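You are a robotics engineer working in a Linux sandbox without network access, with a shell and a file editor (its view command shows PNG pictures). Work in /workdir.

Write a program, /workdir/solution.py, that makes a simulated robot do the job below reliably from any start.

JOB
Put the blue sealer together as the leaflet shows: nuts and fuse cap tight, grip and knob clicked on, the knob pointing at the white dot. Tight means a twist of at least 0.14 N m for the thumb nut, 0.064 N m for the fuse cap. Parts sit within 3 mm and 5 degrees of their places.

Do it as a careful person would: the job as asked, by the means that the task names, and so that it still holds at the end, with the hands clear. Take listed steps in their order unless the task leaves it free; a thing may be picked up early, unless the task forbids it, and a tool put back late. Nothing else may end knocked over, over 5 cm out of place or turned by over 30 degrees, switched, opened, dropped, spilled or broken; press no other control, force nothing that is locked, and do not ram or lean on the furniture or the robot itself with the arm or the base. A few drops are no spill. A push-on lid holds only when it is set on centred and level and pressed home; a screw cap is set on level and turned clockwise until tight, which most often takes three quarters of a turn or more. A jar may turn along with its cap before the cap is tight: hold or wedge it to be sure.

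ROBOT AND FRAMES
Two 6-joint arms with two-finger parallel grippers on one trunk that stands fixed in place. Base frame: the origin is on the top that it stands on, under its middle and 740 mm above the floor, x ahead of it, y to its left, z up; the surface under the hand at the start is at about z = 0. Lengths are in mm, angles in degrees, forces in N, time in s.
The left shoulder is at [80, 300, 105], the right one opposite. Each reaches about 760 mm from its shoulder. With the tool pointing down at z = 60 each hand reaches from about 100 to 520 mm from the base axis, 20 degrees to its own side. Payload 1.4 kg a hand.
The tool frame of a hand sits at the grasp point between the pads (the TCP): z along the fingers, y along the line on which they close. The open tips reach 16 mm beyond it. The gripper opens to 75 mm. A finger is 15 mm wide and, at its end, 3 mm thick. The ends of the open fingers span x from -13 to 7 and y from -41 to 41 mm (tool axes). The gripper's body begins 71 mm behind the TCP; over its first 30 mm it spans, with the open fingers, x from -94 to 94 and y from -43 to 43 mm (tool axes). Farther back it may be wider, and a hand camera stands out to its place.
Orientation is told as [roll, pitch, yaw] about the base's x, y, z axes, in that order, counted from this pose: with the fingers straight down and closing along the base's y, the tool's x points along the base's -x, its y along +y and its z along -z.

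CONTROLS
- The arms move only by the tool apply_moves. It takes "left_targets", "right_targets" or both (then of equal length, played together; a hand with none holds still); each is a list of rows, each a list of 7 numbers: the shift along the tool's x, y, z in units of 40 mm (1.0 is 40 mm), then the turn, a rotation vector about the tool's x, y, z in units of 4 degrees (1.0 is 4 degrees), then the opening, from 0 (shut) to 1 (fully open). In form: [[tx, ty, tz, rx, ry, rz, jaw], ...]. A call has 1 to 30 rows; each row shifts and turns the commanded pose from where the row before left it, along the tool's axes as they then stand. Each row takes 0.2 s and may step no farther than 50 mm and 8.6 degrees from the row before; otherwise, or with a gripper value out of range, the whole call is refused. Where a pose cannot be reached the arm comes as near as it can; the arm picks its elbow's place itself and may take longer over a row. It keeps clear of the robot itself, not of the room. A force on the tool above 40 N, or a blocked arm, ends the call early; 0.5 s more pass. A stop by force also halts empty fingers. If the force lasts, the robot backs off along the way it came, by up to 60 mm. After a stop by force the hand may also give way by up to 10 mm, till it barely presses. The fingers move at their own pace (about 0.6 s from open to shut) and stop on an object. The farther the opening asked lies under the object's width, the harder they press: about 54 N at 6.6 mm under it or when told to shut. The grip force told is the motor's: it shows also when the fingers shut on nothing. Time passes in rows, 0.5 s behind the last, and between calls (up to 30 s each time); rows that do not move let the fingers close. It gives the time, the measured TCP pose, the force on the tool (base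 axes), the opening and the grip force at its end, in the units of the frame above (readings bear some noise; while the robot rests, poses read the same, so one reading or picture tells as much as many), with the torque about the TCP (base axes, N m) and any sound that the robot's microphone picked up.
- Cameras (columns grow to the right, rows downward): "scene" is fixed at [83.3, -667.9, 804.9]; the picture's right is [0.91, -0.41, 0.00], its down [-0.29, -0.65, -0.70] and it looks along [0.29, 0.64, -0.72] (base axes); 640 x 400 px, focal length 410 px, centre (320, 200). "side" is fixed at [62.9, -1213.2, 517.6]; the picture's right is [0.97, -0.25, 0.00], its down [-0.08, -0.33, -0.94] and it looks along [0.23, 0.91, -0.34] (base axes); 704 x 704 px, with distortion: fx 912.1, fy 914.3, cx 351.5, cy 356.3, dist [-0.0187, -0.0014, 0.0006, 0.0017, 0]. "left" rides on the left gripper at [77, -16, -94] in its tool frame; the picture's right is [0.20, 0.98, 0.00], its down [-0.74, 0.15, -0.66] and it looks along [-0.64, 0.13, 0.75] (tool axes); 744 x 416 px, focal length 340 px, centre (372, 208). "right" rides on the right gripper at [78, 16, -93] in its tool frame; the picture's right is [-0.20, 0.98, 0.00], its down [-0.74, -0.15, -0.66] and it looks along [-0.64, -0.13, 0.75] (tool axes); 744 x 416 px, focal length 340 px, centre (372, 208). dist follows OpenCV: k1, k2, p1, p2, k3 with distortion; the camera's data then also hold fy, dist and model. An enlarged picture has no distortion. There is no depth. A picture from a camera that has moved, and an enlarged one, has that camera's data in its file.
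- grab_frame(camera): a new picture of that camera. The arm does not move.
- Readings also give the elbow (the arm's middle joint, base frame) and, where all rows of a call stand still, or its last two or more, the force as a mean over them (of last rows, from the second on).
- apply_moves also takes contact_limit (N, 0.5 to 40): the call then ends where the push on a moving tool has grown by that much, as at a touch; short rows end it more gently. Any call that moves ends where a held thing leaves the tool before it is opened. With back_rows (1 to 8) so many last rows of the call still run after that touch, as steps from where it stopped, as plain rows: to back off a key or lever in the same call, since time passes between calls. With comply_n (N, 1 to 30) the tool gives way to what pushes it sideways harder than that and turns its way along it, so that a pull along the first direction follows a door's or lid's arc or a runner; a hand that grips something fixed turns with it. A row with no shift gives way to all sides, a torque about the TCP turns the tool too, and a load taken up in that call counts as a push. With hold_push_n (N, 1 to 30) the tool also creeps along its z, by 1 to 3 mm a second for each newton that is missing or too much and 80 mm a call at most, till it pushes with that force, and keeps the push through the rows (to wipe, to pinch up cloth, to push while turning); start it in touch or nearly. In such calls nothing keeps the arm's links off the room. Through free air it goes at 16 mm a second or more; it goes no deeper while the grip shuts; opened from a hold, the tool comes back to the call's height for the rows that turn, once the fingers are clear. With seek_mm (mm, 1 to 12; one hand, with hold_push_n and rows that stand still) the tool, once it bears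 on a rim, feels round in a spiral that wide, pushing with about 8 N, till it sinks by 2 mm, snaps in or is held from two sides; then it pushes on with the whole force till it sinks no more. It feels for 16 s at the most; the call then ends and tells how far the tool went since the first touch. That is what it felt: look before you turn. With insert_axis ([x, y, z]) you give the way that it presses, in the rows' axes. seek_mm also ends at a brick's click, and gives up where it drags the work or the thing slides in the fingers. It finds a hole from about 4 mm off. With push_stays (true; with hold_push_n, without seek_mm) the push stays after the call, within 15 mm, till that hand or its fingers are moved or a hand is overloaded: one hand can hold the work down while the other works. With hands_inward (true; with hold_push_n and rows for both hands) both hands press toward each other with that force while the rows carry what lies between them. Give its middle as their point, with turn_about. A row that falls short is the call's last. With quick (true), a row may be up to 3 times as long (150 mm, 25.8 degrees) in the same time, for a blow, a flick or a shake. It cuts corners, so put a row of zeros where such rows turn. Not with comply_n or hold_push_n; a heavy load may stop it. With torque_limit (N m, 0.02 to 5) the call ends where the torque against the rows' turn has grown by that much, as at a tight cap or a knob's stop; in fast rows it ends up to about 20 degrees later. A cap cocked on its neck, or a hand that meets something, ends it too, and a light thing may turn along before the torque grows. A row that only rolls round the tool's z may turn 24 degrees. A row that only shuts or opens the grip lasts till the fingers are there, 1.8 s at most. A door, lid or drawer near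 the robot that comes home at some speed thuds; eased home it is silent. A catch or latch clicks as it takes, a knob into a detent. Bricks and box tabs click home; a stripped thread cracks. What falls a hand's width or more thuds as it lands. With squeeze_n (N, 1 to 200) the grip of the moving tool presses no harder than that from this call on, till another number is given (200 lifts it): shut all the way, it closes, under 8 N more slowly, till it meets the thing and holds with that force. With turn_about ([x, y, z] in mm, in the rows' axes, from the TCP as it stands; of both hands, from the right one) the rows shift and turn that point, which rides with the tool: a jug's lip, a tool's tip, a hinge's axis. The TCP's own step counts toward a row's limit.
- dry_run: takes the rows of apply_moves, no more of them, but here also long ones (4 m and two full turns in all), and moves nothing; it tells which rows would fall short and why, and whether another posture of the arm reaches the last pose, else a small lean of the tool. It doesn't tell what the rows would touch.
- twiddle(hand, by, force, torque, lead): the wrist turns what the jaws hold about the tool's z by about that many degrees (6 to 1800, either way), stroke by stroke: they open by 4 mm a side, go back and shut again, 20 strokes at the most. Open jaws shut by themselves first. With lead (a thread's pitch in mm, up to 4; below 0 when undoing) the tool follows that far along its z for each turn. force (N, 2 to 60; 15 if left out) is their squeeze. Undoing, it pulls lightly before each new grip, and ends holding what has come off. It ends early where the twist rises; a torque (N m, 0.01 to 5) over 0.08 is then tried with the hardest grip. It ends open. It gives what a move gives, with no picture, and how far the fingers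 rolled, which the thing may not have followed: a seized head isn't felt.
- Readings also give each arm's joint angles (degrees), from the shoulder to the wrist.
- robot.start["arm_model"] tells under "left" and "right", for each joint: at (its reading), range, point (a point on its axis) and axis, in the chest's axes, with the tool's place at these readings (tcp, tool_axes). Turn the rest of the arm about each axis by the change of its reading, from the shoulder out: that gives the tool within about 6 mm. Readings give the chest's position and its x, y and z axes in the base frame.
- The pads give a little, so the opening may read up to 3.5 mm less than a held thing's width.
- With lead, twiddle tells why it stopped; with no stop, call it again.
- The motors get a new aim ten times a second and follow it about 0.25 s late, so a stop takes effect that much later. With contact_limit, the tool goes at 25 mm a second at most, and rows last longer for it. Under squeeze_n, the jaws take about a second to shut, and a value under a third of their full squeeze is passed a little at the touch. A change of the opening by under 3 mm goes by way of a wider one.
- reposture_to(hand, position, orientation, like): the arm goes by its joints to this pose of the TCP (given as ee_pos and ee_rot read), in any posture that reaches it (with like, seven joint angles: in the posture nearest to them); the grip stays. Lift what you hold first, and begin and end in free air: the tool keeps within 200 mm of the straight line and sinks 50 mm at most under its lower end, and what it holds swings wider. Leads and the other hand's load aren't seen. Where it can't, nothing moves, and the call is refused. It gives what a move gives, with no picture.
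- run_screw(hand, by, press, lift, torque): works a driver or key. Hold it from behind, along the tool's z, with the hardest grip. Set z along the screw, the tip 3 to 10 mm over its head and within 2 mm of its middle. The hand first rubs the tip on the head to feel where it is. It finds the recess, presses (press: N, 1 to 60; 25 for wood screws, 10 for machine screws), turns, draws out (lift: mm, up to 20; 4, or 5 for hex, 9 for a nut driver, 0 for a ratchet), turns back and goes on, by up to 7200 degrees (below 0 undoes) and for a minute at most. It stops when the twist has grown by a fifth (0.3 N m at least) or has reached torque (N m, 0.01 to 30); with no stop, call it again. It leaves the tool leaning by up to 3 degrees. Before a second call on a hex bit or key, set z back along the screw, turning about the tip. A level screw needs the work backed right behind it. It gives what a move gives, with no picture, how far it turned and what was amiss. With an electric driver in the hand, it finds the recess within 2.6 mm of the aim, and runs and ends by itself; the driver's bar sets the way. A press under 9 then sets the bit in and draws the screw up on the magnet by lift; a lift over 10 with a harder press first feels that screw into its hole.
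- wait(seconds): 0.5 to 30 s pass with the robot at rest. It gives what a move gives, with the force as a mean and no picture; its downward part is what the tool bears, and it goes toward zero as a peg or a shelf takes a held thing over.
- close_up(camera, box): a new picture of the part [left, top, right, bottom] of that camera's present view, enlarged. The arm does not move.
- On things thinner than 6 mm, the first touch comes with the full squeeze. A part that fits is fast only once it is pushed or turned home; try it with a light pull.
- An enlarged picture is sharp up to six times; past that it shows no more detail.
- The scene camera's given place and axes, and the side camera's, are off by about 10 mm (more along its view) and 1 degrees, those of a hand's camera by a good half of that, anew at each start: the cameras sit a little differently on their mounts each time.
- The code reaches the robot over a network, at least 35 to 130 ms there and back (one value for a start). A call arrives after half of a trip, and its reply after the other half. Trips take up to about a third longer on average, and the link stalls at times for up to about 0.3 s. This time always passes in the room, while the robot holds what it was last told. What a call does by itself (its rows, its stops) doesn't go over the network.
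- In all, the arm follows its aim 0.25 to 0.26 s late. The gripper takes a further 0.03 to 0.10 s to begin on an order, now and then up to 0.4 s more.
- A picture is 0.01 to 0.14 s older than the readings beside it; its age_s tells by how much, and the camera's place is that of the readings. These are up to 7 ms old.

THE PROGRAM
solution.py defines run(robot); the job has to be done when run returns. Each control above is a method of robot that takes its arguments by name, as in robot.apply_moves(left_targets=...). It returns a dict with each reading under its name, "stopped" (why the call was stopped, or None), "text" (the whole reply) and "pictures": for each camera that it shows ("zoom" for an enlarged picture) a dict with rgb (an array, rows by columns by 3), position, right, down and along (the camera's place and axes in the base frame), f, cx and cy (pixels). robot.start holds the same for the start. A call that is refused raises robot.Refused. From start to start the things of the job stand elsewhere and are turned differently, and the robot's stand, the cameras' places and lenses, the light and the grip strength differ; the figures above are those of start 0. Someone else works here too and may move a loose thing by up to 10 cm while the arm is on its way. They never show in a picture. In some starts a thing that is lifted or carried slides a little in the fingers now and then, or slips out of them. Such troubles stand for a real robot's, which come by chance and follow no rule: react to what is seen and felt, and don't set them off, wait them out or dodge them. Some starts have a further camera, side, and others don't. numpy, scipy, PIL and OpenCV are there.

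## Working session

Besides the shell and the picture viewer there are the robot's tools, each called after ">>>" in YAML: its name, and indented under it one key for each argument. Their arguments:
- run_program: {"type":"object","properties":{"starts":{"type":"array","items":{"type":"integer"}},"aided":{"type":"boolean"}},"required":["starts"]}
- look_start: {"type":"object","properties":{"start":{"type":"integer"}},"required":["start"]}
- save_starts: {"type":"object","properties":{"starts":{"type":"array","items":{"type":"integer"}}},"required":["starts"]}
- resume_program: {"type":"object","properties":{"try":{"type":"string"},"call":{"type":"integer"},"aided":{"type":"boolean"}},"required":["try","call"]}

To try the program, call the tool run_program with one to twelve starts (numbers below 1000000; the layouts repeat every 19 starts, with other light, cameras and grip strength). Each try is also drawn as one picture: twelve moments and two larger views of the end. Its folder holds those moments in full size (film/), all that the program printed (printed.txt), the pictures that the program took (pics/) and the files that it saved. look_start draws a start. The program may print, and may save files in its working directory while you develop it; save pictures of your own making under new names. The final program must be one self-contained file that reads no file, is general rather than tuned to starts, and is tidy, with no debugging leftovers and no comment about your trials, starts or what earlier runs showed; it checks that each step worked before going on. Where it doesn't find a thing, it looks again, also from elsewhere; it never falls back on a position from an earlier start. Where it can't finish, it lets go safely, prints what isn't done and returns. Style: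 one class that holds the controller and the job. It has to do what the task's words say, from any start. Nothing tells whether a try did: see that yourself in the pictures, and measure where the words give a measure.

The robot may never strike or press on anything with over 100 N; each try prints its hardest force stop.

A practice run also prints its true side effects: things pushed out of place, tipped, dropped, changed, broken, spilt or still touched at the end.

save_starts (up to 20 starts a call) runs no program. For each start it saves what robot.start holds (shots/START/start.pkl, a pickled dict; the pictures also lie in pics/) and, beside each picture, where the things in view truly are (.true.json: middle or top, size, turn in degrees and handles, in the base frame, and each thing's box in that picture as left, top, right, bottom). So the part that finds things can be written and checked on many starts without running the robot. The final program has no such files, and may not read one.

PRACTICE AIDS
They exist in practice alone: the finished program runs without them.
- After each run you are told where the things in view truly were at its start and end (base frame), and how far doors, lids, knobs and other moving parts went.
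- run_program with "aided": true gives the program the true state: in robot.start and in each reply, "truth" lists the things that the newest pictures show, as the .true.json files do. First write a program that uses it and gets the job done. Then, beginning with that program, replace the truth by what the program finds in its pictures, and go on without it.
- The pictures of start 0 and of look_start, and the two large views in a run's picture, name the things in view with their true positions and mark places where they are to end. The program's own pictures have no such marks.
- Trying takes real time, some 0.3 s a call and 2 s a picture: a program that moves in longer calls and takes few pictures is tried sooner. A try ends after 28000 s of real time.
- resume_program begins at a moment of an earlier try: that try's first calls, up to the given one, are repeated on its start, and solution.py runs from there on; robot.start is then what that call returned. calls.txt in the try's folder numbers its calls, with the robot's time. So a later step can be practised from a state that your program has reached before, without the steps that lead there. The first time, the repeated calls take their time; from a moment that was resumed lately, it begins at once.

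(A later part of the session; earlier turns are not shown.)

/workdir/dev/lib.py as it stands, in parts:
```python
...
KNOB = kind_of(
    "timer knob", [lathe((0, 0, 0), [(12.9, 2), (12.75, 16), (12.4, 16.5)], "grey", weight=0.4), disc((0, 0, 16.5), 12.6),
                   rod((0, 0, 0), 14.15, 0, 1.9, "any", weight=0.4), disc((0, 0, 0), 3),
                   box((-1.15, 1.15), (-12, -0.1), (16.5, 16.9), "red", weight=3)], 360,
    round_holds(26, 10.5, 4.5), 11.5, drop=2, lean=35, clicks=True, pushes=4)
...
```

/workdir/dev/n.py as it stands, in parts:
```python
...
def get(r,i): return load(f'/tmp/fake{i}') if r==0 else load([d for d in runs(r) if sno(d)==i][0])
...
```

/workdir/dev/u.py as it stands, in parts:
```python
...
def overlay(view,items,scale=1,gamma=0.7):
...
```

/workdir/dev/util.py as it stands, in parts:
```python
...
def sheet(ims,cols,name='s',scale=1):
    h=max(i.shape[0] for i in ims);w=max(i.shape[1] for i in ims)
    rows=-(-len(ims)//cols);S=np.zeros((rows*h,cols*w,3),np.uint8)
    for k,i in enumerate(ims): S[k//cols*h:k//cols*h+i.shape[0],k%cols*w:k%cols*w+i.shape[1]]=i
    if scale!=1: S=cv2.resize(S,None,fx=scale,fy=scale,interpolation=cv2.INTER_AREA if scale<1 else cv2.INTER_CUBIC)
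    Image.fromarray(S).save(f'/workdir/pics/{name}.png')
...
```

```bash
cd /workdir/src; cat e_find.py; cat ../dev/n.py ../dev/tr.py
```

```text
    # -------- finding things

    def screened(self, views, without=(), model=None):
        """The views, with all known things but some counted as blocking the sight."""
        things = [(bodies[bodies is BOARD:2], pose, 2.0) for bodies, pose in self.things(without) if bodies[0] is not (model or [None])[0]]
        return [altered(view, blockers=view.blockers + things) for view in views]

    def find_leaflet(self, views):
        found = []
        for y in (-100, 0, 100):
            foot = shift(self.base[0, 3] + 110, self.base[1, 3] + y)
            x, y, yaw = grid(spaced(96, 12), spaced(60, 12), spaced(9, 3)).T
            steps = step_between(foot @ LEANING, shift(x, y) @ foot @ turn(Z, yaw) @ LEANING)
            found.append(search(views, LEAFLET[:1], foot @ LEANING, steps, 6))
        pose, score = fit(views, LEAFLET[:1], max(found, key=lambda result: result[1])[0], (9, 9, 3, 0.2, 0.2, 3), 14)
        return pose if score > 0.45 else None

    def find_wall(self, views):
        """How far to the left the table ends at the wall, or None."""
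        first = self.base[1, 3] + 200
        flats = flattened(views, ((60, 660), (first, first + 400)), 0, 2)
        lines = -sum(edge_field(logs, TINTS["any"], 1) * share for logs, share in flats).real.mean(1)
        return first + 2 * np.argmax(lines > 0.9 * lines.max()) if lines.max() > 0.25 else None

    def spot(self, views, bodies, rest, period, area):
        """The poses and scores of what looks like a model that rests on the table, the best first."""
        radius = length(corners_of(bodies)[:, :2]).max()
        guesses = [guess for guess, _ in scan(views, bodies, rest, area, period, 6 if radius > 90 else 30)]
        if period == 360 and radius > 90:
            guesses += [guess @ turn(Z, 180) for guess in guesses]
        yaws = spaced(300 / radius * (radius > 30), 150 / radius)
        x, y, yaw = grid(spaced(7.5, 1.5), spaced(7.5, 1.5), yaws).T
        steps = step_between(rest, shift(x, y) @ turn(Z, yaw) @ rest)

        def mean(sightings):
            scores = sorted(score for score, _, _ in sightings)[-2:]
            return np.mean(scores) * (0.8 + 0.1 * len(scores)) if scores else 0

        def sighting(view, guess):
            guess = pointed(view, guess) if bodies is KNOB.bodies and guess[Z, Z] > 0.9 else guess
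            pose = fit([view], bodies, guess, (3, 3, 0.3, 0.3, 0.3, 4), 3, axes=SAME)[0]
            return likeness(view, bodies, pose), pose, view

        found = [[(*search([view], bodies, guess, steps, 1.1)[::-1], view) for view in best_views(views, bodies, guess, 3)] for guess in guesses]
        found = [[sighting(view, guess) for _, guess, view in sightings] for sightings in sorted(found, key=mean)[-12:] if sightings]
        return [(max(sightings, key=lambda seen: seen[0])[1], mean(sightings)) for sightings in sorted(found, key=mean)[::-1]]

    @property
    def board(self):
        return next((pose for bodies, pose in self.fixtures if bodies is BOARD), None)

    def work_area(self):
        return np.array([(15, self.limits[1, 0] - 20), (self.base[1, 3] - 480, self.limits[1, 1])])

    def doubts(self, kind, pose):
        """How often a close look has shown no such part at this place."""
        return sum(other is kind and length(apply(pose, kind.middle)[0] - place) < 15 for other, place in self.mistakes)

    def familiar(self, kind, pose):
        """How much a place looked like a part even before anything was moved, though none was found there."""
        if any(other is kind and length(apply(pose, kind.middle)[0] - place) < 25 + kind.high[X] for other, place in self.first_places):
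            return 0
        views = best_views(self.survey_views, kind.bodies, pose, 2)
        return max([0.25] + [self.refind(view, Part(kind, pose), [7])[1] for view in views]) - 0.25

    def fitted_at(self, kind, pose):
        """Whether a like part has been fitted at about this place."""
        middle = apply(inverse(self.base) @ pose, kind.middle)[0]
        return any(other is kind and length(middle - apply(goal, kind.middle)[0]) < 22 for other, goal in self.fitted())

    def vacant(self, kind, pose):
        """Whether a part could lie there. The element's middle, the fuse's foot and the cover's inside may be taken up."""
        probes = kind.balls[[0, -1] if kind is ELEMENT else [-1] if kind is FUSE else slice(None), :3] + 7 * UP * (kind is COVER)
        return self.gaps(apply(pose, probes), 0, floor=False).min() > (-2 if self.first_places else 2) and not self.fitted_at(kind, pose)

    def finds_of(self, views, kind, area, fallen=False, moved=False):
        """What looks like a part that may have `fallen` onto other things, and that may be known to have `moved`."""
        seen, levels = self.screened(views), [(0, area)]
        if self.board is not None and (fallen or kind in (PIN, ELEMENT, FUSE)):
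            levels.append((14 if kind is ELEMENT else 8, np.transpose(extent(BOARD, self.board))[:2]))
        if fallen:
            levels += [(level, np.transpose(extent(BASE, self.base))[:2] + [-margin, margin])
                       for level, margin in [(BASE_HEIGHT, 15), (BASE_HEIGHT + 14, 15)] + [(BASE_HEIGHT / 2, 70)] * kind.long]
        found = [result for rest in kind.rests[:None if fallen else 1] for level, where in levels
                 for result in self.spot(seen, kind.bodies, shift(z=level) @ rest, kind.period if abs(rest[Z, Z]) > 0.9 else 360, where)]

        def doubt(pose):
            next_door = np.interp(self.base[Y, 3] - pose[Y, 3], [415, 455], [0, 0.2])
            return 0.15 * min(self.doubts(kind, pose), 2) + next_door + (self.familiar(kind, pose) if moved else 0)

        return [Find(kind, pose, apply(pose, kind.middle)[0], score, doubt(pose), fallen, score > 0.85)
                for pose, score in found if score > 0.3 and self.vacant(kind, pose)]

    def allot(self, finds, parts, least):
        """Gives some parts the most promising finds and tells which. The cap comes late, for the pin's head looks like it."""
        pairs = []
        for part in parts:
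            part.pose, part.score = None, 0.0
        for find in sorted(finds, key=lambda find: 0.25 * (find.kind is CAP) - find.promise()):
            part = next((part for part in parts if part.kind is find.kind and part.pose is None), None)
            if part is not None and find.score > 0.3 and find.promise() > least and self.vacant(find.kind, find.pose):
                part.pose, part.score, part.fallen = find.pose, find.score, find.fallen
                pairs.append((part, find))
        return pairs

    def sift(self, finds, parts, least):
        """Gives some parts the best finds, after a close look at those that leave a doubt."""
        for _ in range(3 * len(parts)):
            fresh = [find for find in finds if find.checked or not any(other.settles(find) for other in finds)]
            doubtful = [(part, find) for part, find in self.allot(fresh, parts, least) if not find.checked]
            if not doubtful:
                break
            part, find = min(doubtful, key=lambda pair: pair[1].place[Y])
            first, find.score, find.checked = find.score, 0.0, True
            with suppress(Setback):
                find.pose, score = self.look_closely(part, self.nearest(find.place))
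                find.score = score + max(first - score, 0) / 3
            self.note("checked", find.kind.name, first, find.score, find.doubt, find.place, apply(find.pose, find.kind.middle)[0])
        for _, find in self.allot([find for find in finds if find.checked], parts, least):
            self.note(find.kind.name, find.place, find.score, find.pose[Z, :3])

    def look_round(self, hand, cells, unseen):
        """Takes a picture of those cells of the table that have been seen least."""
        self.park(OTHER[hand])
        self.go(hand, self.vantage(hand, cells, (260, 400), unseen + 1e-6)[0])
        return self.look(hand)

    def coverage(self, views, cells):
        """For each cell of the table, how much is left to be seen of it (1: all)."""
        unseen = 1.0 * (self.gaps(cells + 25 * UP, 0, self.parts, floor=False) > 0)
        for view in self.screened(views, self.parts):
            sight = place_of(view.camera) - cells
            seen = np.min([in_sight(view, cells + corner) for corner in grid([-15, 15], [-15, 15], [12])], 0)
            unseen *= 1 - 0.8 * seen * ((unit(sight)[:, 2] - 0.4) / 0.4).clip(0, 1) * (400 / length(sight)).clip(0, 1) ** 2
        return unseen

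    def sweep(self, views, area, count):
        """Adds pictures of a part of the table, about `count` with each hand."""
        cells = grid(*(np.arange(low + 20, high - 10, 25) for low, high in area), [0])
        cells[(self.gaps(cells + 25 * UP, 0, self.parts, floor=False) < 0) & (length(cells - place_of(self.base)) < 185), Z] = BASE_HEIGHT
        for hand in sorted(SIDES, key=lambda hand: abs(self.joints(hand) - PARKED).max() < 8):
            mine = cells[:, 1] * SIDES[hand] > -60
            for _ in range(round(2 * count * mine.mean())):
                views.append(self.look_round(hand, cells[mine], self.coverage(views, cells[mine]) ** 2))

    def find_room(self, views):
        """Finds the leaflet, the wall and the board."""
        self.fixtures, self.limits[:, 1] = [], (-600, max(self.limits[1, 1], self.base[1, 3] + 300))
        for _ in range(4):
            leaflet, wall = self.find_leaflet(self.screened(views)), self.find_wall(self.screened(views))
            if leaflet is not None and wall is not None:
                break
            self.sweep(views, self.work_area() + [(0, 0), (300, 150)], 1)
        else:
            raise Setback("the leaflet or the wall was not found")
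        self.fixtures.append((LEAFLET, leaflet))
        self.limits[1, :2] = leaflet[0, 3] + 200, wall
        for count in (4, 2, 2):
            self.sweep(views, self.work_area(), count)
            boards = self.spot(self.screened(views), BOARD, SAME, 360, self.work_area())
            if boards and boards[0][1] > 0.38:
                self.fixtures.append((BOARD, boards[0][0]))
                break

    def survey(self):
        """Finds what stands in the room, and the parts. The fuse stands in a socket of the board."""
        views, finds, loose = self.survey_views, [], [part for part in self.parts if part.kind is not FUSE]
        self.allot([], loose, 0)
        self.find_room(views)
        self.limits[0, Z] = 40
        for count in (0, 2, 2):
            unsure = {part.kind.name: part.kind for part in loose if part.score < 0.6}
            if not unsure:
                break
            self.allot([], loose, 0)
            self.sweep(views, self.work_area(), count)
            for kind in unsure.values():
                finds += self.finds_of(views, kind, self.work_area())
            self.sift(finds, loose, 0.45)
            self.recalibrate(views)
        if self.board is not None:
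            next(part for part in self.parts if part.kind is FUSE).pose = self.board @ shift(-60, -30, 8)
        self.limits[0, Z] = 0
        self.first_places = [(part.kind, part.middle()) for part in self.parts if part.pose is not None]

    def refind(self, view, part, reaches):
        """The pose of a part that lies near where it was, and how well the picture shows it. While that is poor,
        the search goes on with the next of its `reaches`."""
        kind, best = part.kind, (part.pose, -np.inf)
        view, = self.screened([view], [part])
        pixel = fineness(view, part.pose)
        for reach in reaches:
            pose = part.pose
            for size in (reach / 6, reach / 18):
                shifts, turns = grid(spaced(6.1 * size, size), spaced(6.1 * size, size), [0]), np.outer(spaced(4.1 * size * kind.long, size), UP)
                pose = jostled([view], kind, pose, 0.6 * size * pixel, shifts, turns)[0]
            pose = pointed(view, pose) if kind is KNOB and pose[Z, Z] > 0.9 else pose
            pose = fit([view], kind.bodies, pose, (3, 3, 0.3, 0.4, 0.4, 4), max(4, 1.2 * pixel), axes=SAME)[0]
            score = likeness(view, kind.bodies, pose)
            best = (pose, score) if score > best[1] + 0.15 else best
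            if best[1] > 0.65:
                break
        return best

    def look_closely(self, part, hand):
        """The pose of a part and how well a close look shows it. If it has fallen, it is also seen from aside,
        and it has to lie on something."""
        kind = part.kind
        points = apply(part.pose, grid(*np.linspace(kind.low - 6, kind.high + 6, 3).T))
        framed = points + (25 if part.fallen else 12) * unit(points - points.mean(0))
        self.park(OTHER[hand])
        self.jaw[hand] = FULL_OPENING
        self.go(hand, self.vantage(hand, points, (190, 270))[0])
        views = [self.look(hand, framed)]
        if part.fallen:
            self.go(hand, self.vantage(hand, points, (190, 300), crossing=[unit(place_of(views[0].camera) - part.middle())])[0])
            views.append(self.look(hand, framed))
            self.note("guess", kind.name, part.pose, [v.n for v in views], self.base)
            part.pose, score = identify(self.screened(views, [part]), kind, part.pose)
            if self.gaps(apply(part.pose, kind.balls[:, :3]), kind.balls[:, 3], [part]).min() > 10:
                score /= 2
        else:
            part.pose, score = self.refind(views[0], part, [12, 24])
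        if kind is LEVER and part.pose[Z, Z] > 0.9 and score > 0.25:
            part.pose = part.pose @ turn(Z, 0 if self.heading(part, hand, views[0], framed) > 0 else 180)
            part.pose, score = self.refind(views[0], part, [7])
        self.note("examined", kind.name, [score], [v.n for v in views], part.pose, part.middle(), part.pose[Z, :3])
        return part.pose, score

    def heading(self, part, hand, view, points):
        """How much better the pressure arm's peg and lug show as it is thought to lie than the other way round.
        While that leaves a doubt, it is looked at from elsewhere."""
        marks = [altered(body, tint=None) for body in LEVER.bodies[:3]] + LEVER.bodies[3:]
        steps, margin, tried = grid(spaced(6, 0.5), spaced(1.5, 0.5), [0], [0], [0], [0]), 0, []
        while True:
            pose = self.refind(view, part, [7])[0]
            margin += np.subtract(*(search(self.screened([view], [part]), marks, pose @ turn(Z, yaw), steps, 0.45 * fineness(view, pose))[1]
                                    for yaw in (0, 180)))
            tried.append(self.joints(hand))
            self.note("heading", margin)
            if abs(margin) > 0.25 or len(tried) > 2:
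                return margin
            self.go(hand, self.vantage(hand, points, (220, 340), unlike=tried)[0])
            view = self.look(hand, points)

    def examine(self, part, hand):
        """Makes sure that a part is where it is thought to be, and of how it lies."""
        kind, (pose, score) = part.kind, self.look_closely(part, hand)
        in_socket = kind is FUSE and not part.fallen and self.setbacks < 2
        if in_socket or score > min(0.42 if part.fallen else 0.35, 0.7 * part.score) and not self.fitted_at(kind, pose):
            part.false_finds = 0
            return True
        self.mistakes.append((kind, part.middle()))
        part.false_finds += 1
        part.lose(fallen=part.false_finds > 1)
        return False

    def locate(self, kind):
        """The loose parts of a kind. One that is missing is looked for where it was lost and, if need be, everywhere."""
        parts, views, finds = [part for part in self.parts if part.kind is kind], [], []
        stages = ((130, 0.6), (160, 0.52), (250, 0.45), (900, 0.42), (900, 0.33), (900, 0.1))
        for reach, least in stages[max(part.false_finds for part in parts) % 4:]:
            missing = [part for part in parts if part.pose is None]
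            lost = [part for part in missing if part.lost_at is not None]
            if len(missing) < len(parts) and (reach > 250 or not lost):
                break
            area = self.work_area()
            if lost:
                area = (lost[0].lost_at[:2].clip(*area.T) + [[-reach], [reach]]).clip(*area.T).T
            self.jaw = dict.fromkeys(SIDES, FULL_OPENING)
            self.sweep(views, area, 1 + reach // 250)
            moved = any(reach <= 250 or part.grasp is not None for part in lost)
            finds += self.finds_of(views, kind, area, any(part.fallen for part in missing), moved)
            self.sift(finds, missing, least)
            for part in lost:
                part.fallen |= part.pose is None
        if all(part.pose is None for part in parts):
            raise Setback(f"the {kind.name} was not found")
        return [part for part in parts if part.pose is not None]
from u import *
np.set_printoptions(precision=1)
def notes(D,a=0,b=1e9,skip=()):
    arr=[]
    for n in D['notes']:
        if not a<=n[0]<=b or n[2] in skip or n[2] in KINDS: continue
        if n[2]=='arrive':
            if n[3]==0: arr.append('|')
            arr.append(f'{n[4]:.1f}');continue
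        if arr: print('   arr',' '.join(arr));arr=[]
        if n[2]=='misses': print('    miss',np.round(n[3:5],1),n[5]);continue
        if n[2]=='table' and n[3] is None: continue
        print(n[0],round(n[1]),*[(round(float(x),2) if isinstance(x,float) else [round(float(y),2) for y in x] if isinstance(x,list) else x) for x in n[2:] if not(isinstance(x,np.ndarray) and x.ndim>1 or isinstance(x,list) and isinstance(x[0],int) or x is None)])
KINDS={k.name:k for k,_ in STEPS}
def pic(D,n,scale=1,which=(1,3)):
    V={v.n:v for v in D['views']};poses=[x for x in n[4:] if isinstance(x,np.ndarray) and x.ndim==2]
    if n[2]=='before': return [overlay(V[n[6]],[(KINDS[n[3]].bodies,poses[0])],scale)]
    return [overlay(V[k],[(BASE,poses[1]),(KINDS[n[3]].bodies,poses[0])],scale) for j,k in enumerate(n[6]) if j in which]
def span(D,name,k=0):
    ends=[0]+[n[0] for n in D['notes'] if n[2]=='done'];names=[n[3] for n in D['notes'] if n[2]=='done']
    i=[j for j,x in enumerate(names) if name in x][k];return ends[i]+1,ends[i+1]
def get(r,i): return load(f'/tmp/fake{i}') if r==0 else load([d for d in runs(r) if sno(d)==i][0])
def show(D,ns,name='s',scale=1,cols=2,which=(1,3)):
    sheet([im for n in D['notes'] if n[2] in('load','inspect','before') and n[0] in ns for im in pic(D,n,1,which)],cols,name,scale)

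def calls(D,a,b,off=0):
    for i,(name,k,r) in enumerate(D['log'],1+off):
        if a<=i<=b and name=='apply_moves':
            h='left' if 'left_targets' in k else 'right'
            print(i,h[0],len(k[h+'_targets']),r['time'],r[h+'_ee_pos'],r[h+'_ee_rot'],r[h+'_wrist_force'],r[h+'_grip_width'],r[h+'_grasp_force'],r.get('heard') or '',(r['stopped'] or '')[:70],[x for x in r if 'reach' in x] or '')
if __name__=='__main__':
    D=get(int(sys.argv[1]),int(sys.argv[2]));A=sys.argv[3:]
    a,b=(0,1e9) if not A else map(int,A[:2]) if A[0].isdigit() else span(D,A[0],int((A+[0])[1]));notes(D,a,b,('base',))
from n import *
r,s,a,b=map(int,sys.argv[1:5]);names=sys.argv[5:]
D=get(r,s)
last={}
ns={}
for n in D['notes']:
    if n[2] not in KINDS and n[2] not in('arrive','base'): ns.setdefault(n[0],[]).append(n)
for i,(name,k,rep) in enumerate(D['log'],1):
    if not a<=i<=b: continue
    ch=''
    for t in rep.get('truth') or []:
        if any(x in t['name'] for x in names):
            key=(tuple(t['centre']),t.get('yaw'),t.get('tilt'))
            if key not in last.setdefault(t['name'],set()): ch+=f" {t['name'].split()[-1]}{[round(c) for c in t['centre']]}y{t.get('yaw'):.0f}t{t.get('tilt',0):.0f}";last[t['name']].add(key)
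    if name=='apply_moves':
        h='left' if 'left_targets' in k else 'right'
        print(i,h[0],len(k[h+'_targets']),round(rep['time']),np.round(rep[h+'_ee_pos']),np.round(rep[h+'_ee_rot']),np.round(rep[h+'_wrist_force']),rep[h+'_grip_width'],rep.get('heard') or '',(rep['stopped'] or '')[:70],[x for x in rep if 'reach' in x or 'leant' in x] or '',ch)
    elif ch: print(i,name,ch)
    for n in ns.get(i,[]):
        print('      >',*[(round(float(x),2) if isinstance(x,float) else [round(float(y),2) for y in x] if isinstance(x,list) else x) for x in n[2:] if not(isinstance(x,np.ndarray) and x.ndim>1 or isinstance(x,list) and isinstance(x[0],int) or x is None)])
```

```bash
cd /workdir/src; sed -n '/^class Kind/,$p' c_models.py | head -190
```

```text
(no output)
```

```bash
cd /workdir/dev; export OMP_NUM_THREADS=1; python n.py 26 13 knob | grep -v '^   arr' | cut -c1-170 | head -60; echo ======; python n.py 26 8 knob | grep -v '^   arr' | cut -c1-170 | head -60
```

```text
94 165 examined timer knob [0.8] [ 476.7 -101.     8.8] [-0. -0.  1.]
94 165 plan timer knob right 2.39 True False 0.94 False
96 170 before timer knob 0.63 [-4.   2.4 -0.3 -0.6 -0.2 -1.8] 96
102 179 table 1.79 -0.12
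107 186 gripped timer knob 24.7 [-0.9  1.4  0.6 -0.1 -0.1 -0.2]
108 188 lifted 11.41
111 192 dropped timer knob t [483.6 -77.3  73.5]
112 193 setback Setback('the timer knob slipped out of the right hand')
124 230 guess timer knob
124 230 examined timer knob [0.61] [450.6 -90.5   8.5] [ 0.  0. -1.]
124 230 checked timer knob 0.68 0.63 0.0 [450.5 -92.6   8.5] [450.6 -90.5   8.5]
129 241 guess timer knob
129 241 examined timer knob [0.27] [382.8 140.4  65.2] [-1.  -0.  -0.2]
129 241 checked timer knob 0.48 0.34 0.0 [391.9 153.   64.1] [382.8 140.4  65.2]
133 248 guess timer knob
133 248 examined timer knob [0.44] [389.1  95.3  88.5] [-1.  0.  0.]
133 248 checked timer knob 0.45 0.44 0.0 [392.2  91.1  64.1] [389.1  95.3  88.5]
137 260 guess timer knob
137 260 examined timer knob [0.66] [451.8 -94.3   8.5] [ 0.  0. -1.]
137 260 plan timer knob left 71.7 False False 0.81 True
139 268 before timer knob 0.74 [-0.5  2.3 -0.1  0.1  0.   0.1] 139
144 275 gripped timer knob 24.1 [ 1.3  0.8 -0.8 -0.2  0.2  0.3]
145 276 lifted 7.94
155 313 guess timer knob
155 313 examined timer knob [0.33] [230.9 134.6  14.2] [-1.  0.  0.]
163 334 guess timer knob
163 334 examined timer knob [0.12] [308.5 279.4  57.4] [-1.  -0.   0.1]
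163 334 checked timer knob 0.5 0.25 0.0 [294.6 273.6  64.1] [308.5 279.4  57.4]
168 347 guess timer knob
168 347 examined timer knob [0.09] [336.3 -21.   92.8] [ 0.2 -0.  -1. ]
168 347 checked timer knob 0.39 0.19 0.0 [361.6 -17.1  64.1] [336.3 -21.   92.8]
173 360 guess timer knob
173 360 examined timer knob [0.09] [150.2 172.9  46.6] [-0.1  0.  -1. ]
173 360 checked timer knob 0.46 0.22 0.11 [177.1 162.6  14.2] [150.2 172.9  46.6]
189 404 guess timer knob
189 404 examined timer knob [0.09] [181.7  75.8  36.9] [-0.1  0.1 -1. ]
189 404 checked timer knob 0.48 0.22 0.03 [172.8  81.9  14.1] [181.7  75.8  36.9]
194 417 guess timer knob
194 417 examined timer knob [0.15] [390.8 -14.2  27.4] [-1.   0.   0.1]
194 417 checked timer knob 0.37 0.22 0.0 [388.  -27.5  64.1] [390.8 -14.2  27.4]
199 430 guess timer knob
199 430 examined timer knob [0.25] [ 78.  207.    8.5] [ 0.  0. -1.]
199 430 checked timer knob 0.36 0.29 0.0 [ 83.6 210.1   8.5] [ 78.  207.    8.5]
222 498 done timer knob
======
265 533 examined timer knob [0.83] [ 402.2 -136.     9.9] [-0. -0.  1.]
265 533 plan timer knob right 2.86 False False 1.0 False
267 539 before timer knob 0.82 [ 1.8  2.2  0.2 -0.1 -0.1 -0.6] 267
272 547 table -1.15 1.46
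277 554 gripped timer knob 25.8 [-0.3 -0.9  2.2 -0.2  0.2  0.2]
278 556 lifted 11.8
287 571 examined timer knob [0.81] [225.   25.5   8.6] [0. 0. 1.]
287 571 plan timer knob left 0.75 True False 1.0 False
289 574 before timer knob 0.83 [-1.  -1.5  0.1 -0.4 -0.5  1. ] 289
295 586 table -0.18 0.03
299 591 gripped timer knob 25.0 [ 0.3 -0.3  0.4 -0.1  0.2  0. ]
300 593 lifted 14.41
303 596 dropped timer knob t [255.1  41.6  89.8]
304 598 setback Setback('the timer knob slipped out of the left hand')
316 628 guess timer knob
316 628 examined timer knob [0.73] [281.2  39.4   8.5] [ 0.  0. -1.]
316 628 checked timer knob 0.84 0.77 0.0 [276.2  40.2   8.5] [281.2  39.4   8.5]
320 639 guess timer knob
320 639 examined timer knob [0.65] [281.1  40.4   8.5] [ 0.  0. -1.]
320 639 plan timer knob left 103.68 False False 0.77 True
322 646 before timer knob 0.14 [-4.1  7.9 -0.1  0.  -0.  -0.1] 322
322 646 setback Setback('the timer knob is not where it was')
326 655 guess timer knob
326 655 examined timer knob [0.05] [284.4  49.4  34.5] [-1.  -0.   0.1]
338 689 guess timer knob
338 689 examined timer knob [0.7] [189.6  27.    8.5] [ 0.  0. -1.]
338 689 checked timer knob 0.84 0.75 0.0 [190.3  27.3   8.5] [189.6  27.    8.5]
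342 704 guess timer knob
342 704 examined timer knob [0.45] [188.   26.9   8.5] [ 0.  0. -1.]
342 704 plan timer knob left 143.36 False False 1.0 True
344 716 before timer knob 0.82 [ 2.3 -1.1 -0.  -0.2 -0.1 -0.4] 344
349 723 gripped timer knob 25.7 [-2.2  1.3  1.1  0.2  0.   0.3]
350 725 lifted 13.74
361 748 guess timer knob
361 748 examined timer knob [0.66] [295.4 115.3   8.5] [ 0.  0. -1.]
361 748 plan timer knob left 105.08 False False 0.85 True
364 762 before timer knob 0.92 [ 4.5  0.9  0.  -0.  -0.   0.3] 364
369 770 gripped timer knob 26.2 [ 0.8  1.4 -1.  -0.2  0.4 -0.2]
370 771 lifted 15.65
380 795 guess timer knob
380 795 examined timer knob [0.23] [186.8 298.2  18.8] [-0.1 -0.3 -1. ]
388 820 guess timer knob
388 820 examined timer knob [0.07] [370.3 375.2  85.7] [-0.  -0.1  1. ]
388 820 checked timer knob 0.61 0.25 0.0 [371.  367.7  64.1] [370.3 375.2  85.7]
392 827 guess timer knob
392 827 examined timer knob [0.26] [127.2 422.2  14.2] [-1.  0.  0.]
392 827 checked timer knob 0.43 0.32 0.0 [126.  429.5  14.2] [127.2 422.2  14.2]
396 836 guess timer knob
396 836 examined timer knob [0.08] [356.1 381.2  88.3] [-0.  -0.1 -1. ]
396 836 checked timer knob 0.51 0.22 0.09 [363.2 361.7  78.2] [356.1 381.2  88.3]
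405 863 done timer knob
```

```bash
cd /workdir/src; cat c_models.py | sed -n '60,282p'
```

```text
def grounded(bodies, pose):
    """The pose, raised so that the model touches the table."""
    return shift(z=-extent(bodies, pose)[0][Z]) @ pose


def grasps_of(bodies, period, long, width, depth, pinches, lying=SAME):
    """The tool's poses for pinching a part across a `width` at one of the `pinches`, from above as it is `lying`, with
    the fingertips `depth` beyond. Also: those poses once the pads have squared the part up, and how awkward they are."""
    low, high = extent(bodies, lying)
    yaws = [0] if period < 360 and lying is SAME else [0, 180] if long or lying is TOPPLED else np.arange(0, 360, 15 if period else 360)
    at, yaw, skew, tilt, lean = grid(range(len(pinches)), yaws, spaced(15 * long, 15), np.arange(-50, 60 - 20 * long, 10), spaced(20, 10)).T
    points = apply(lying, pinches)[at.astype(int)]
    tips, sideways = points[:, Z] - low[Z] - depth * np.cos(np.radians(tilt)), abs(np.sin(np.radians(lean)))
    lowest = (points[:, Z] - low[Z] - depth).clip(1.2, 3.3)
    rise = (np.maximum(lowest, 1.2 + (width / 2 + 5.5) * sideways) + 4.7 * abs(np.sin(np.radians(tilt))) - tips).clip(0)
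    overlap = (high - low)[Z] - tips - rise - width / 2 * sideways
    keep = overlap > 1
    at = inverse(lying) @ shift(*(points + np.outer(rise, UP)).T)
    poses, squared = (at @ turn(Z, yaw + k * skew) @ turn(Y, tilt) @ turn(X, k * lean) @ DOWN @ shift(z=depth - TIP) for k in (1, 0))
    rough = (lean != 0) | (skew != 0) | (lying is not SAME and lying is not TOPPLED)
    awkward = abs(points[:, X]) * long / 60 + abs(lean) / 8 + abs(skew) / 10 + (4 - overlap).clip(0) + 6 * (depth < 0)
    return [x[keep] for x in (poses, squared, np.full(len(keep), width), rough, awkward)]


def kind_of(name, bodies, period, holds, entry, drop=0.0, rests=None, lean=0, way=UP, play=2.2, squeeze=200, twist=0.0, clicks=False, pushes=0):
    """A kind of part. It stands on its origin and looks the same after a turn by `period`. It is taken by one of
    its `holds` (see grasps_of), the first of which serves to fit it, and may lie as they or its `rests` say.
    Let go on the table with a `lean`, it still falls into its first rest.
    It comes to its place against `way`, can first touch `entry` short of it, is let go `drop` short of it
    and is taken to be there when it is seen less than `play` from it and has clicked or had its `pushes`."""
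    low, high = extent(bodies)
    radius, long = (high - low)[1:].max() / 2, bool(high[X] - low[X] > 50)
    inset = np.eye(3)[X if long else Z] * ((high - low) / 2 - radius).clip(0)
    grasps, squared, widths, rough, awkward = map(np.concatenate, zip(*(grasps_of(bodies, period, long, *hold) for hold in holds)))
    rests = [grounded(bodies, rest) for rest in rests or [SAME] + [hold[3] for hold in holds[1:]]]
    stopovers = [(rests[0], 0, 1.5), (rests[0], lean, 2.5)][:1 + bool(lean)] + [(rests[-1], 0, 40), (TOPPLED, 15, 80), (UPSIDE_DOWN, 0, 120)] * (not long)
    return SimpleNamespace(
        name=name, bodies=bodies, period=period, width=holds[0][0], entry=entry, drop=drop, rests=rests, way=way, play=play,
        squeeze=squeeze, twist=twist, clicks=clicks, pushes=pushes, long=long, low=low, high=high, middle=(low + high) / 2,
        ends=grid([low[X], high[X]] if long else [0], [0], [0]), turns=turn(Z, np.arange(0, 360, max(period, 15))),
        balls=beads((low + high) / 2 - inset, (low + high) / 2 + inset, radius, int((high - low)[X if long else Z] / radius)),
        stopovers=[(grounded(bodies, turn(Y, tilt) @ rest), grounded(bodies, rest), cost) for rest, tilt, cost in stopovers],
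        grasps=grasps, squared=squared, widths=widths, rough=rough, awkward=awkward)


def round_holds(width, z, depth):
    return [(width, depth, [(0, 0, z)], lying) for lying in (SAME, UPSIDE_DOWN, TOPPLED)]


def lever_bodies():
    lug = [(132 + 11 * np.cos(a), y, 11 - 11 * np.sin(a)) for a in np.linspace(0, np.pi, 19) for y in (-14, 14)]
    return [box((-143, 140.5), (-14, 14), (21, 36), "blue", 3), box((-78, 52), (-6, 6), (3.5, 21), "any", weight=0.5),
            box((-78, 52), (-6, 6), (0, 3.5), "red"), solid([*lug, *grid((121, 143), (-14, 14), [22])], "any", creases=True),
            rod((-121.5, 0, 0), 3.8, 36, 46, "unblue", 1, weight=4), *(disc((132, y, 11), 3.5, axis=Y, weight=3) for y in (-14, 14))]


STATIONS = (0, 15, 30, 45, 57)
BAR = kind_of("insulating bar", [box((-70, 70), (-7, 7), (0, 14), "red", 0.7)], 180, [(14, 4, along(10, *STATIONS))], 4)
ELEMENT = kind_of(
    "heating element", [box((-84, 84), (-2, 2), (6.6, 7.3), "any", weight=0.3)] + [
        body for x in (-92, 92) for body in (rod((x, 0, 0), 7.9, 0, 8, "red", 0.4), disc((x, 0, 8), 3.2), disc((x, 0, 0), 3.2))], 180,
    [(4, 5, along(7, 0, 18, 36)), (15.8, 3, along(4, 92), UPSIDE_DOWN), (8, 4, along(4, 92), ON_SIDE)], 16.4, drop=7, play=4)
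NUT = kind_of(
    "thumb nut", [lathe((0, 0, 0), [(10.4, 8.3), (11, 8.9), (11, 16.4), (10, 18)], "brass"), rod((0, 0, 0), 6.1, 0, 8.3, "brass"),
                  disc((0, 0, 18), 2.8), disc((0, 0, 18), 10, weight=0.5), disc((0, 0, 0), 2.8), disc((0, 0, 0), 6)], 0,
    round_holds(21.4, 13, 4), 9.6, drop=4.6, rests=[SAME, UPSIDE_DOWN, TOPPLED, turn(Y, 62.5)], lean=13, twist=0.14)
COVER = kind_of(
    "strip cover", [box((-68, 68), (-12.3, 12.3), (0, 17), "tan", 0.1, creases=True), box((-68, 68), (-20.5, 20.5), (0, 1), "tan")], 180,
    [(24.6, 5, along(10, *STATIONS)), (41, 5, along(1, *STATIONS), UPSIDE_DOWN), (17, 6, np.add(along(8.5, *STATIONS), (0, 9, 0)), ON_SIDE)],
    18.6, rests=[SAME, UPSIDE_DOWN, turn(X, 117)], play=1.8)
STRIP = kind_of(
    "clamp strip", [box((-65, 65), (-10, 10), (0, 8), "grey", 0.3, creases=True)] + [
        disc((x, 0, z), 2.9, weight=3) for x in (-52, 0, 52) for z in (0, 8)], 180,
    [(20, 3, along(6.5, *STATIONS)), (8, 5, along(4, *STATIONS), ON_SIDE)], 17.6, drop=13.6)
FUSE = kind_of("fuse", [rod((0, 0, 0), 2.9, 0.1, 31.9, "grey"), *(disc((0, 0, z), 2.95, weight=2.5) for z in (0, 5.9, 26.1, 32))], 0,
               [(6, 4, [(0, 0, 24)]), (6, 3, [(0, 0, 26)], TOPPLED)], 16, play=5, squeeze=12)
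FUSE.turns, FUSE.stopovers = np.vstack([FUSE.turns, shift(z=32) @ UPSIDE_DOWN @ FUSE.turns]), FUSE.stopovers[1:2]
KNOB = kind_of(
    "timer knob", [lathe((0, 0, 0), [(12.9, 2), (12.75, 16), (12.4, 16.5)], "grey", weight=0.4), disc((0, 0, 16.5), 12.6),
                   rod((0, 0, 0), 14.15, 0, 1.9, "any", weight=0.4), disc((0, 0, 0), 3),
                   box((-1.15, 1.15), (-12, -0.1), (16.5, 16.9), "red", weight=3)], 360,
    round_holds(26, 10.5, 4.5), 11.5, drop=2, lean=35, clicks=True, pushes=4)
CAP = kind_of("fuse cap", [lathe((0, 0, 0), [(9.6, 0.2), (9.7, 18.5), (9.1, 21.6)], "black"), disc((0, 0, 21.6), 9, weight=0.5),
                           disc((0, 0, 0.2), 4.2, weight=0.5)], 0, round_holds(19.4, 14, 5), 17, drop=2.5, lean=22, twist=0.064)
LEVER = kind_of("pressure arm", lever_bodies(), 360, [(28, 6, along(29, 0, 20, 40, 60)), (28, 6, along(26, 0, 20, 40, 60), UPSIDE_DOWN)] + [
    (36, 8, along(18, 0, 20, 40), turn(X, roll)) for roll in (90, -90)], 22, rests=[SAME, turn(Y, 2.2) @ UPSIDE_DOWN, ON_SIDE, turn(X, -90)])
PIN = kind_of(
    "hinge pin", [lathe((0, 0, 0), [(8.4, -15), (8.9, -14.5), (8.9, -0.5), (8.4, 0)], "black", axis=X),
                  lathe((0, 0, 0), [(3, 0), (3, 47), (1.5, 49)], "any", axis=X, weight=0.7)], 360,
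    [(17.8, 5, [(-8.5, 0, 0)]), (15, -3.6, [(-7.5, 0, 0)], turn(Z, 90)), (17.8, 5, [(-7.5, 0, 0)], turn(Y, -90))], 49, drop=1,
    rests=[turn(Y, 7), turn(Y, -90)], lean=-40, way=np.array([0, -1.0, 0]), play=4, pushes=1)
PIN.turns = turn(X, spaced(45, 15))
GRIP = kind_of("palm grip", [lathe((0, 0, 0), [(19.2, 13.4), (19.6, 15), (19.6, 20.7), (16.9, 23.5), (8, 25.2), (1, 26)], "black"),
                             rod((0, 0, 0), 15.4, 0, 13.4, "black"), disc((0, 0, 0), 4, weight=0.5)], 0,
               round_holds(39.2, 17, 8), 10, drop=2, rests=[SAME, UPSIDE_DOWN, TOPPLED, turn(Y, 74)], lean=28, clicks=True, pushes=4)
PEG, HINGE = shift(-121.5, 0, 36), shift(145, -23, 27.7) @ turn(Z, 90)

# The leaflet's steps: each part with its place on the base.
STEPS = [(BAR, SAME), (ELEMENT, shift(z=8)), (NUT, shift(92, 0, 16)), (NUT, shift(-92, 0, 16)), (COVER, SAME),
         (STRIP, shift(0, 25.5, 1)), (STRIP, shift(0, -25.5, 1)), (NUT, shift(0, 25.5, 9)), (NUT, shift(0, -25.5, 9)),
         (FUSE, shift(-58, -62)), (KNOB, shift(55, -62)), (CAP, shift(-58, -62, 15.2)), (LEVER, shift(13, 0, 16.9)),
         (PIN, HINGE), (GRIP, shift(13, 0, 16.9) @ PEG)]


def pointed(view, pose):
    """The knob's pose, turned so that its pointer lies where a picture shows red."""
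    poses = pose @ turn(Z, np.arange(0, 360, 4))
    colours = sample(view.rgb, project(view, apply(poses, grid([0], np.arange(-9, -3), [16.8]))))
    pose = poses[cv2.GaussianBlur((np.log(colours + 8) @ TINTS["red"]).mean(1), (1, 5), 0).argmax()]
    pointer, score = fit([view], KNOB.bodies[-1:], pose, (1.5, 1.5, 0.1, 0.1, 0.1, 12), 5)
    return pose @ turn(Z, yaw_of(inverse(pose) @ pointer) * (score > 0.4))


def jostled(views, kind, pose, blur, shifts, turns):
    """The best of the poses that come from shifting a part and turning it about its middle, and its score."""
    pivot = shift(*apply(pose, kind.middle)[0])
    motions = nudge(np.c_[np.repeat(shifts, len(turns), 0), np.tile(turns, (len(shifts), 1))])
    return search(views, kind.bodies, pose, step_between(pose, pivot @ motions @ inverse(pivot) @ pose), max(blur, 1))


def centred(kind, pose, middle):
    return shift(*middle - apply(pose, kind.middle)[0]) @ pose


def identify(views, kind, guess):
    """How a part lies that may have come to rest in any way, from a picture from above and one from aside.
    Gives its pose and how well they show it."""
    middle, eye = apply(guess, kind.middle)[0], place_of(views[0].camera)
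    pixel, found = views[0].focal / length(eye - middle), []
    for rest in kind.rests:
        yaws = yaw_of(guess) + np.array([0, 180]) if kind.long else np.arange(0, 360, 360 if abs(rest[Z, Z]) > 0.9 else 15)
        shifts = grid(spaced(14, 2), spaced(14, 2), spaced(20, 20)) @ np.array([(1, 0, 0), (0, 1, 0), unit(eye - middle)])
        coarse = [jostled(views[:1], kind, centred(kind, turn(Z, yaw) @ rest, middle), 1.2 * pixel, shifts, np.outer(spaced(6 * kind.long, 1.5), UP))
                  for yaw in yaws]
        for pose, _ in sorted(coarse, key=lambda result: -result[1])[:2]:
            sight, across = unit(eye - apply(pose, kind.middle)[0]), unit(np.cross(UP, pose[:3, X if kind.long else Z] + 1e-3))
            pose = jostled(views, kind, pose, 1.5 * pixel, np.outer(spaced(40, 2), sight), np.outer(spaced(36 * kind.long, 2), across))[0]
            for size in (2, 1):
                pose = jostled(views, kind, pose, 0.7 * size * pixel, grid(*[spaced(size, size)] * 3), np.zeros((1, 3)))[0]
                pose = fit(views, kind.bodies, pose, (4, 4, 4, 8, 8, 8), max(4, size * pixel))[0]
            pose = pointed(views[0], pose) if kind is KNOB and pose[Z, Z] > 0.9 else pose
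            fits = [fit([view], kind.bodies, pose, (1.5, 1.5, 1.5, 1, 1, 1), max(4, pixel))[0] for view in views]
            found.append((fits[0], np.mean([likeness(view, kind.bodies, seen) for view, seen in zip(views, fits)])))
    pose, score = max(found, key=lambda result: result[1])
    return settled(kind, pose, eye), score


def settled(kind, pose, eye):
    """The pose, moved along the line of sight and laid flat if that is nearly how it would rest on the table."""
    if not kind.long and abs(pose[Z, Z]) < 0.7:
        pose = pose @ turn(Z, np.degrees(np.arctan2(-pose[Z, Y], -pose[Z, X])))
    middle, rest = apply(pose, kind.middle)[0], max(kind.rests, key=lambda rest: rest[Z, :3] @ pose[Z, :3])
    flat = turn(Z, yaw_of(pose @ inverse(rest))) @ rest
    height = apply(flat, kind.middle)[0, Z]
    if abs(middle[Z] - height) > 8 or length(step_between(flat, pose)[3 + kind.long:]) > (5 if kind.long else 25):
        return pose
    return centred(kind, flat, middle + (eye - middle) * (height - middle[Z]) / (eye - middle)[Z])


def sight_part(views, kind, guess, start, slack, axes, loyalty=0.0):
    """Fits a part to pairs of whole and enlarged pictures, near a guess and near another start. The second fit
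    wins only if it is better by `loyalty` for each millimetre that it lies from the first."""
    fits = [fit(views if kind.long else views[1::2], kind.bodies, guess, slack, 4, pose, axes) for pose in (guess, start)]
    near, far = (np.mean([agreement(view, kind.bodies, pose, 1.2) for view in views[1::2]]) for pose, _ in fits)
    jump = length(apply(fits[0][0], kind.balls[:, :3]) - apply(fits[1][0], kind.balls[:, :3])).max()
    pose, score = fits[int(far > near + 0.01 + loyalty * min(jump, 6))]
    return pointed(views[1], pose) if kind is KNOB and pose[Z, Z] > 0.9 else pose, score


def sight_moved(views, kind, guess, trials, slack):
    """Fits a part that may have been moved from a guess by some trial motions, which are tried in turns."""
    pose, views = guess, [coarsened(view, guess) for view in views]
    for motions in trials:
        pose = search(views[1::2], kind.bodies, pose, step_between(pose, motions @ pose), 1.8)[0]
    return sight_part(views, kind, guess, pose, slack, guess)


def trust_in(views, kind, pose):
    """How well the pictures from the holding hand and from the other bear out a part's pose, also along its length."""
    own, other = (search([view], kind.bodies, pose, np.zeros((1, 6)), 1.2, 28)[1] for view in views[1::2])
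    ends = search(views[1::2], kind.bodies, pose, np.zeros((1, 6)), 1.5, 25, AHEAD)[1] if kind.long else 1
    return min(other, (own + other) / 2, ends + 0.12)


def sight_held(views, kind, tool, guess):
    """The pose of a part between the pads and the trust in it. It is sought near a guess, across the hand's own
    line of sight and then along it, and farther afield if that finds nothing to trust."""
    pinch, compact = tool @ PINCH, kind is PIN or not kind.long

    def moved(pose, some, steps, blur=1.5):
        pivot = pinch if kind.long else shift(*apply(pose, kind.middle)[0] - place_of(tool)) @ tool
        return search(some, kind.bodies, pose, step_between(pose, pivot @ nudge(steps) @ inverse(pivot) @ pose), blur)[0]

    def fitted(prior, start):
        slack, axes = ((3, 1.2, 2, 0.05, 4, 1.5), prior) if kind.long else ((3, 1, 2, 0.3, 3, 0.3), tool)
        pose = sight_part(views, kind, prior, start, slack, axes, 0.012 * compact)[0]
        return pose, trust_in(views, kind, pose)

    pose, eye = guess, place_of(inverse(tool) @ views[0].camera)
    sight = unit((apply(inverse(tool) @ guess, kind.middle)[0] * compact - eye) * (1, 0, 1))
    for some, deep, across in ((views[1:2], spaced(10, 5), spaced(9, 0.75)), (views[1::2], spaced(12, 0.75), spaced(1.5, 0.75))):
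        steps = grid(deep, spaced(0.7, 0.7), across, [0], spaced(15, 1.5), [0])
        steps[:, :3] = steps[:, :3] @ np.array([sight, (0, 1, 0), np.cross(sight, (0, 1, 0))])
        pose = moved(pose, some, steps)
    near = fitted(guess, pose)
    if near[1] > TRUSTED + 0.15:
        return near
    if compact:
        steps = grid(spaced(14, 1), [0], spaced(14, 1), [0], spaced(12, 4), [0])
        starts = [moved(pinch @ turn(Y, tilt) @ inverse(pinch) @ guess, views[1::2], steps) for tilt in spaced(90, 30)]
    else:
        steps = np.outer(spaced(10.5, 0.75), np.eye(6)[X])
        starts = [search(views[1::2], kind.bodies, near[0] @ shift(x), steps, 1.5, 25, AHEAD)[0] for x in spaced(40, 20)]
    far = max((fitted(start, start) for start in starts), key=lambda result: result[1])
    return far if far[1] > max(near[1] + 0.2, 0.6 if compact else 0.4) else near


def between_pads(in_hand, grasp):
    """How a part can sit between flat pads: as a grasp says, but for a shift along them and a turn about their axis."""
    x, _, z, _, tilt, _ = step_between(PINCH, in_hand @ grasp @ PINCH)
    return PINCH @ shift(x, 0, z) @ turn(Y, tilt) @ inverse(grasp @ PINCH)
```

```bash
cd /workdir/dev; export OMP_NUM_THREADS=1; cat u.py | head -50; python - <<'E'
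from n import *
ims=[]
for s,ns in ((13,(137,155)),(8,(320,326,361,380))):
    D=get(26,s);V={v.n:v for v in D['views']}
    for n in D['notes']:
        if n[2]=='examined' and n[0] in ns:
            ims+= [overlay(V[k],[(KNOB.bodies,n[6])],1) for k in n[5]]
            print(s,n[0],[(t['centre'],t.get('yaw'),t.get('tilt')) for t in D['log'][n[0]-1][2].get('truth',[]) if 'knob' in t['name']])
sheet(ims,4,'s',0.5)
E
```

```text
import glob,pickle,sys,time,json
import numpy as np,cv2
from PIL import Image
from lib import *
from util import last,run as rundir,pics,sheet
np.set_printoptions(precision=2,suppress=True,linewidth=170)
def read_joints(r,h): return joints_for(ROOTS[h],read_tool(r,h))
def campose(p):
    u,_,v=np.linalg.svd(np.array([p['right'],p['down'],p['along']]).T)
    M=shift(*p['position']);M[:3,:3]=u@v;return M
def overlay(view,items,scale=1,gamma=0.7):
    im=(255*(view.rgb/255)**gamma).astype(np.uint8)
    if scale!=1: im=cv2.resize(im,None,fx=scale,fy=scale,interpolation=cv2.INTER_CUBIC)
    for bodies,pose in items:
        o=outline(view,bodies,pose)
        if not len(o.points): continue
        g,s,_=match(trace(o,3),pose,0.8)
        for p,w in zip(o.pixels,s):
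            q=((p+.5)*scale-.5).round().astype(int)
            im[q[1]:q[1]+2,q[0]:q[0]+2]=(0,255,0) if w>.5 else (255,0,0)
    return im
def start(i): return pickle.load(open(f'/workdir/shots/{i}/start.pkl','rb'))
from scipy.spatial import cKDTree
def calibrate(make,par,free,groups,reach=(5,3,2.5),slack=(20,20,20,10,10,10),prior=2.0,show=True):
    """groups: list of [views,pose,guess]; make(par,key) with key=view.key (same within group unless split)"""
    par0=dict(par)
    for rc in reach:
        cache={}
        def models(key):
            if key not in cache: cache[key]=[make(par,key)]+[make({**par,k:par[k]+0.1},key) for k in free]
            return cache[key]
        H=np.eye(len(free))/prior**2;b=np.array([par0[k]-par[k] for k in free])/prior**2;sc=[];keep=[]
        for g in groups:
            rows=[]
            for v in g[0]:
                model,*alts=models(getattr(v,'key',None))
                o=outline(v,model,g[1])
                if not len(o.points): continue
                gap,sure,ch=match(trace(o,int(rc*1.5+1)),g[1],rc/2.5);J=np.zeros((len(gap),len(free)));eye=place_of(inverse(g[1])@v.camera)
                for k,alt in enumerate(alts):
                    for i in np.unique(o.owner):
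                        a,m=alt[i],model[i]
                        if a.planes.shape==m.planes.shape and np.allclose(a.planes,m.planes) and a.soft==m.soft: continue
                        sel=o.owner==i;P=edges_of(a,eye,v.focal,0.7)[0]
                        q=P[cKDTree(P).query(o.points[sel])[1]]
                        J[sel,k]=((project(v,apply(g[1],q))-o.pixels[sel])*o.normals[sel]).sum(1)/0.1
                rows.append((gap,sure*o.weights/4,ch,J,sure))
            gap,w,ch,J,su=(np.concatenate(x) for x in zip(*rows));sc.append(su.mean())
            K=np.diag(1/np.square(slack));A=np.linalg.inv(ch.T*w@ch+K);Bm=J.T*w@ch;c=ch.T@(w*gap)-K@step_between(g[2],g[1])
            H+=J.T*w@J-Bm@A@Bm.T;b+=J.T@(w*gap)-Bm@A@c;keep.append((A,Bm,c))
13 137 [([449.0, -91.0, 9.0], -98.0, 180)]
13 155 [([230.0, 136.0, 13.0], 13.0, 88)]
8 320 [([279.0, 41.0, 9.0], -9.0, 180)]
8 326 [([188.0, 29.0, 9.0], -8.0, 180)]
8 361 [([296.0, 115.0, 9.0], 62.0, 180)]
8 380 [([180.0, 300.0, 13.0], -166.0, 88)]
```

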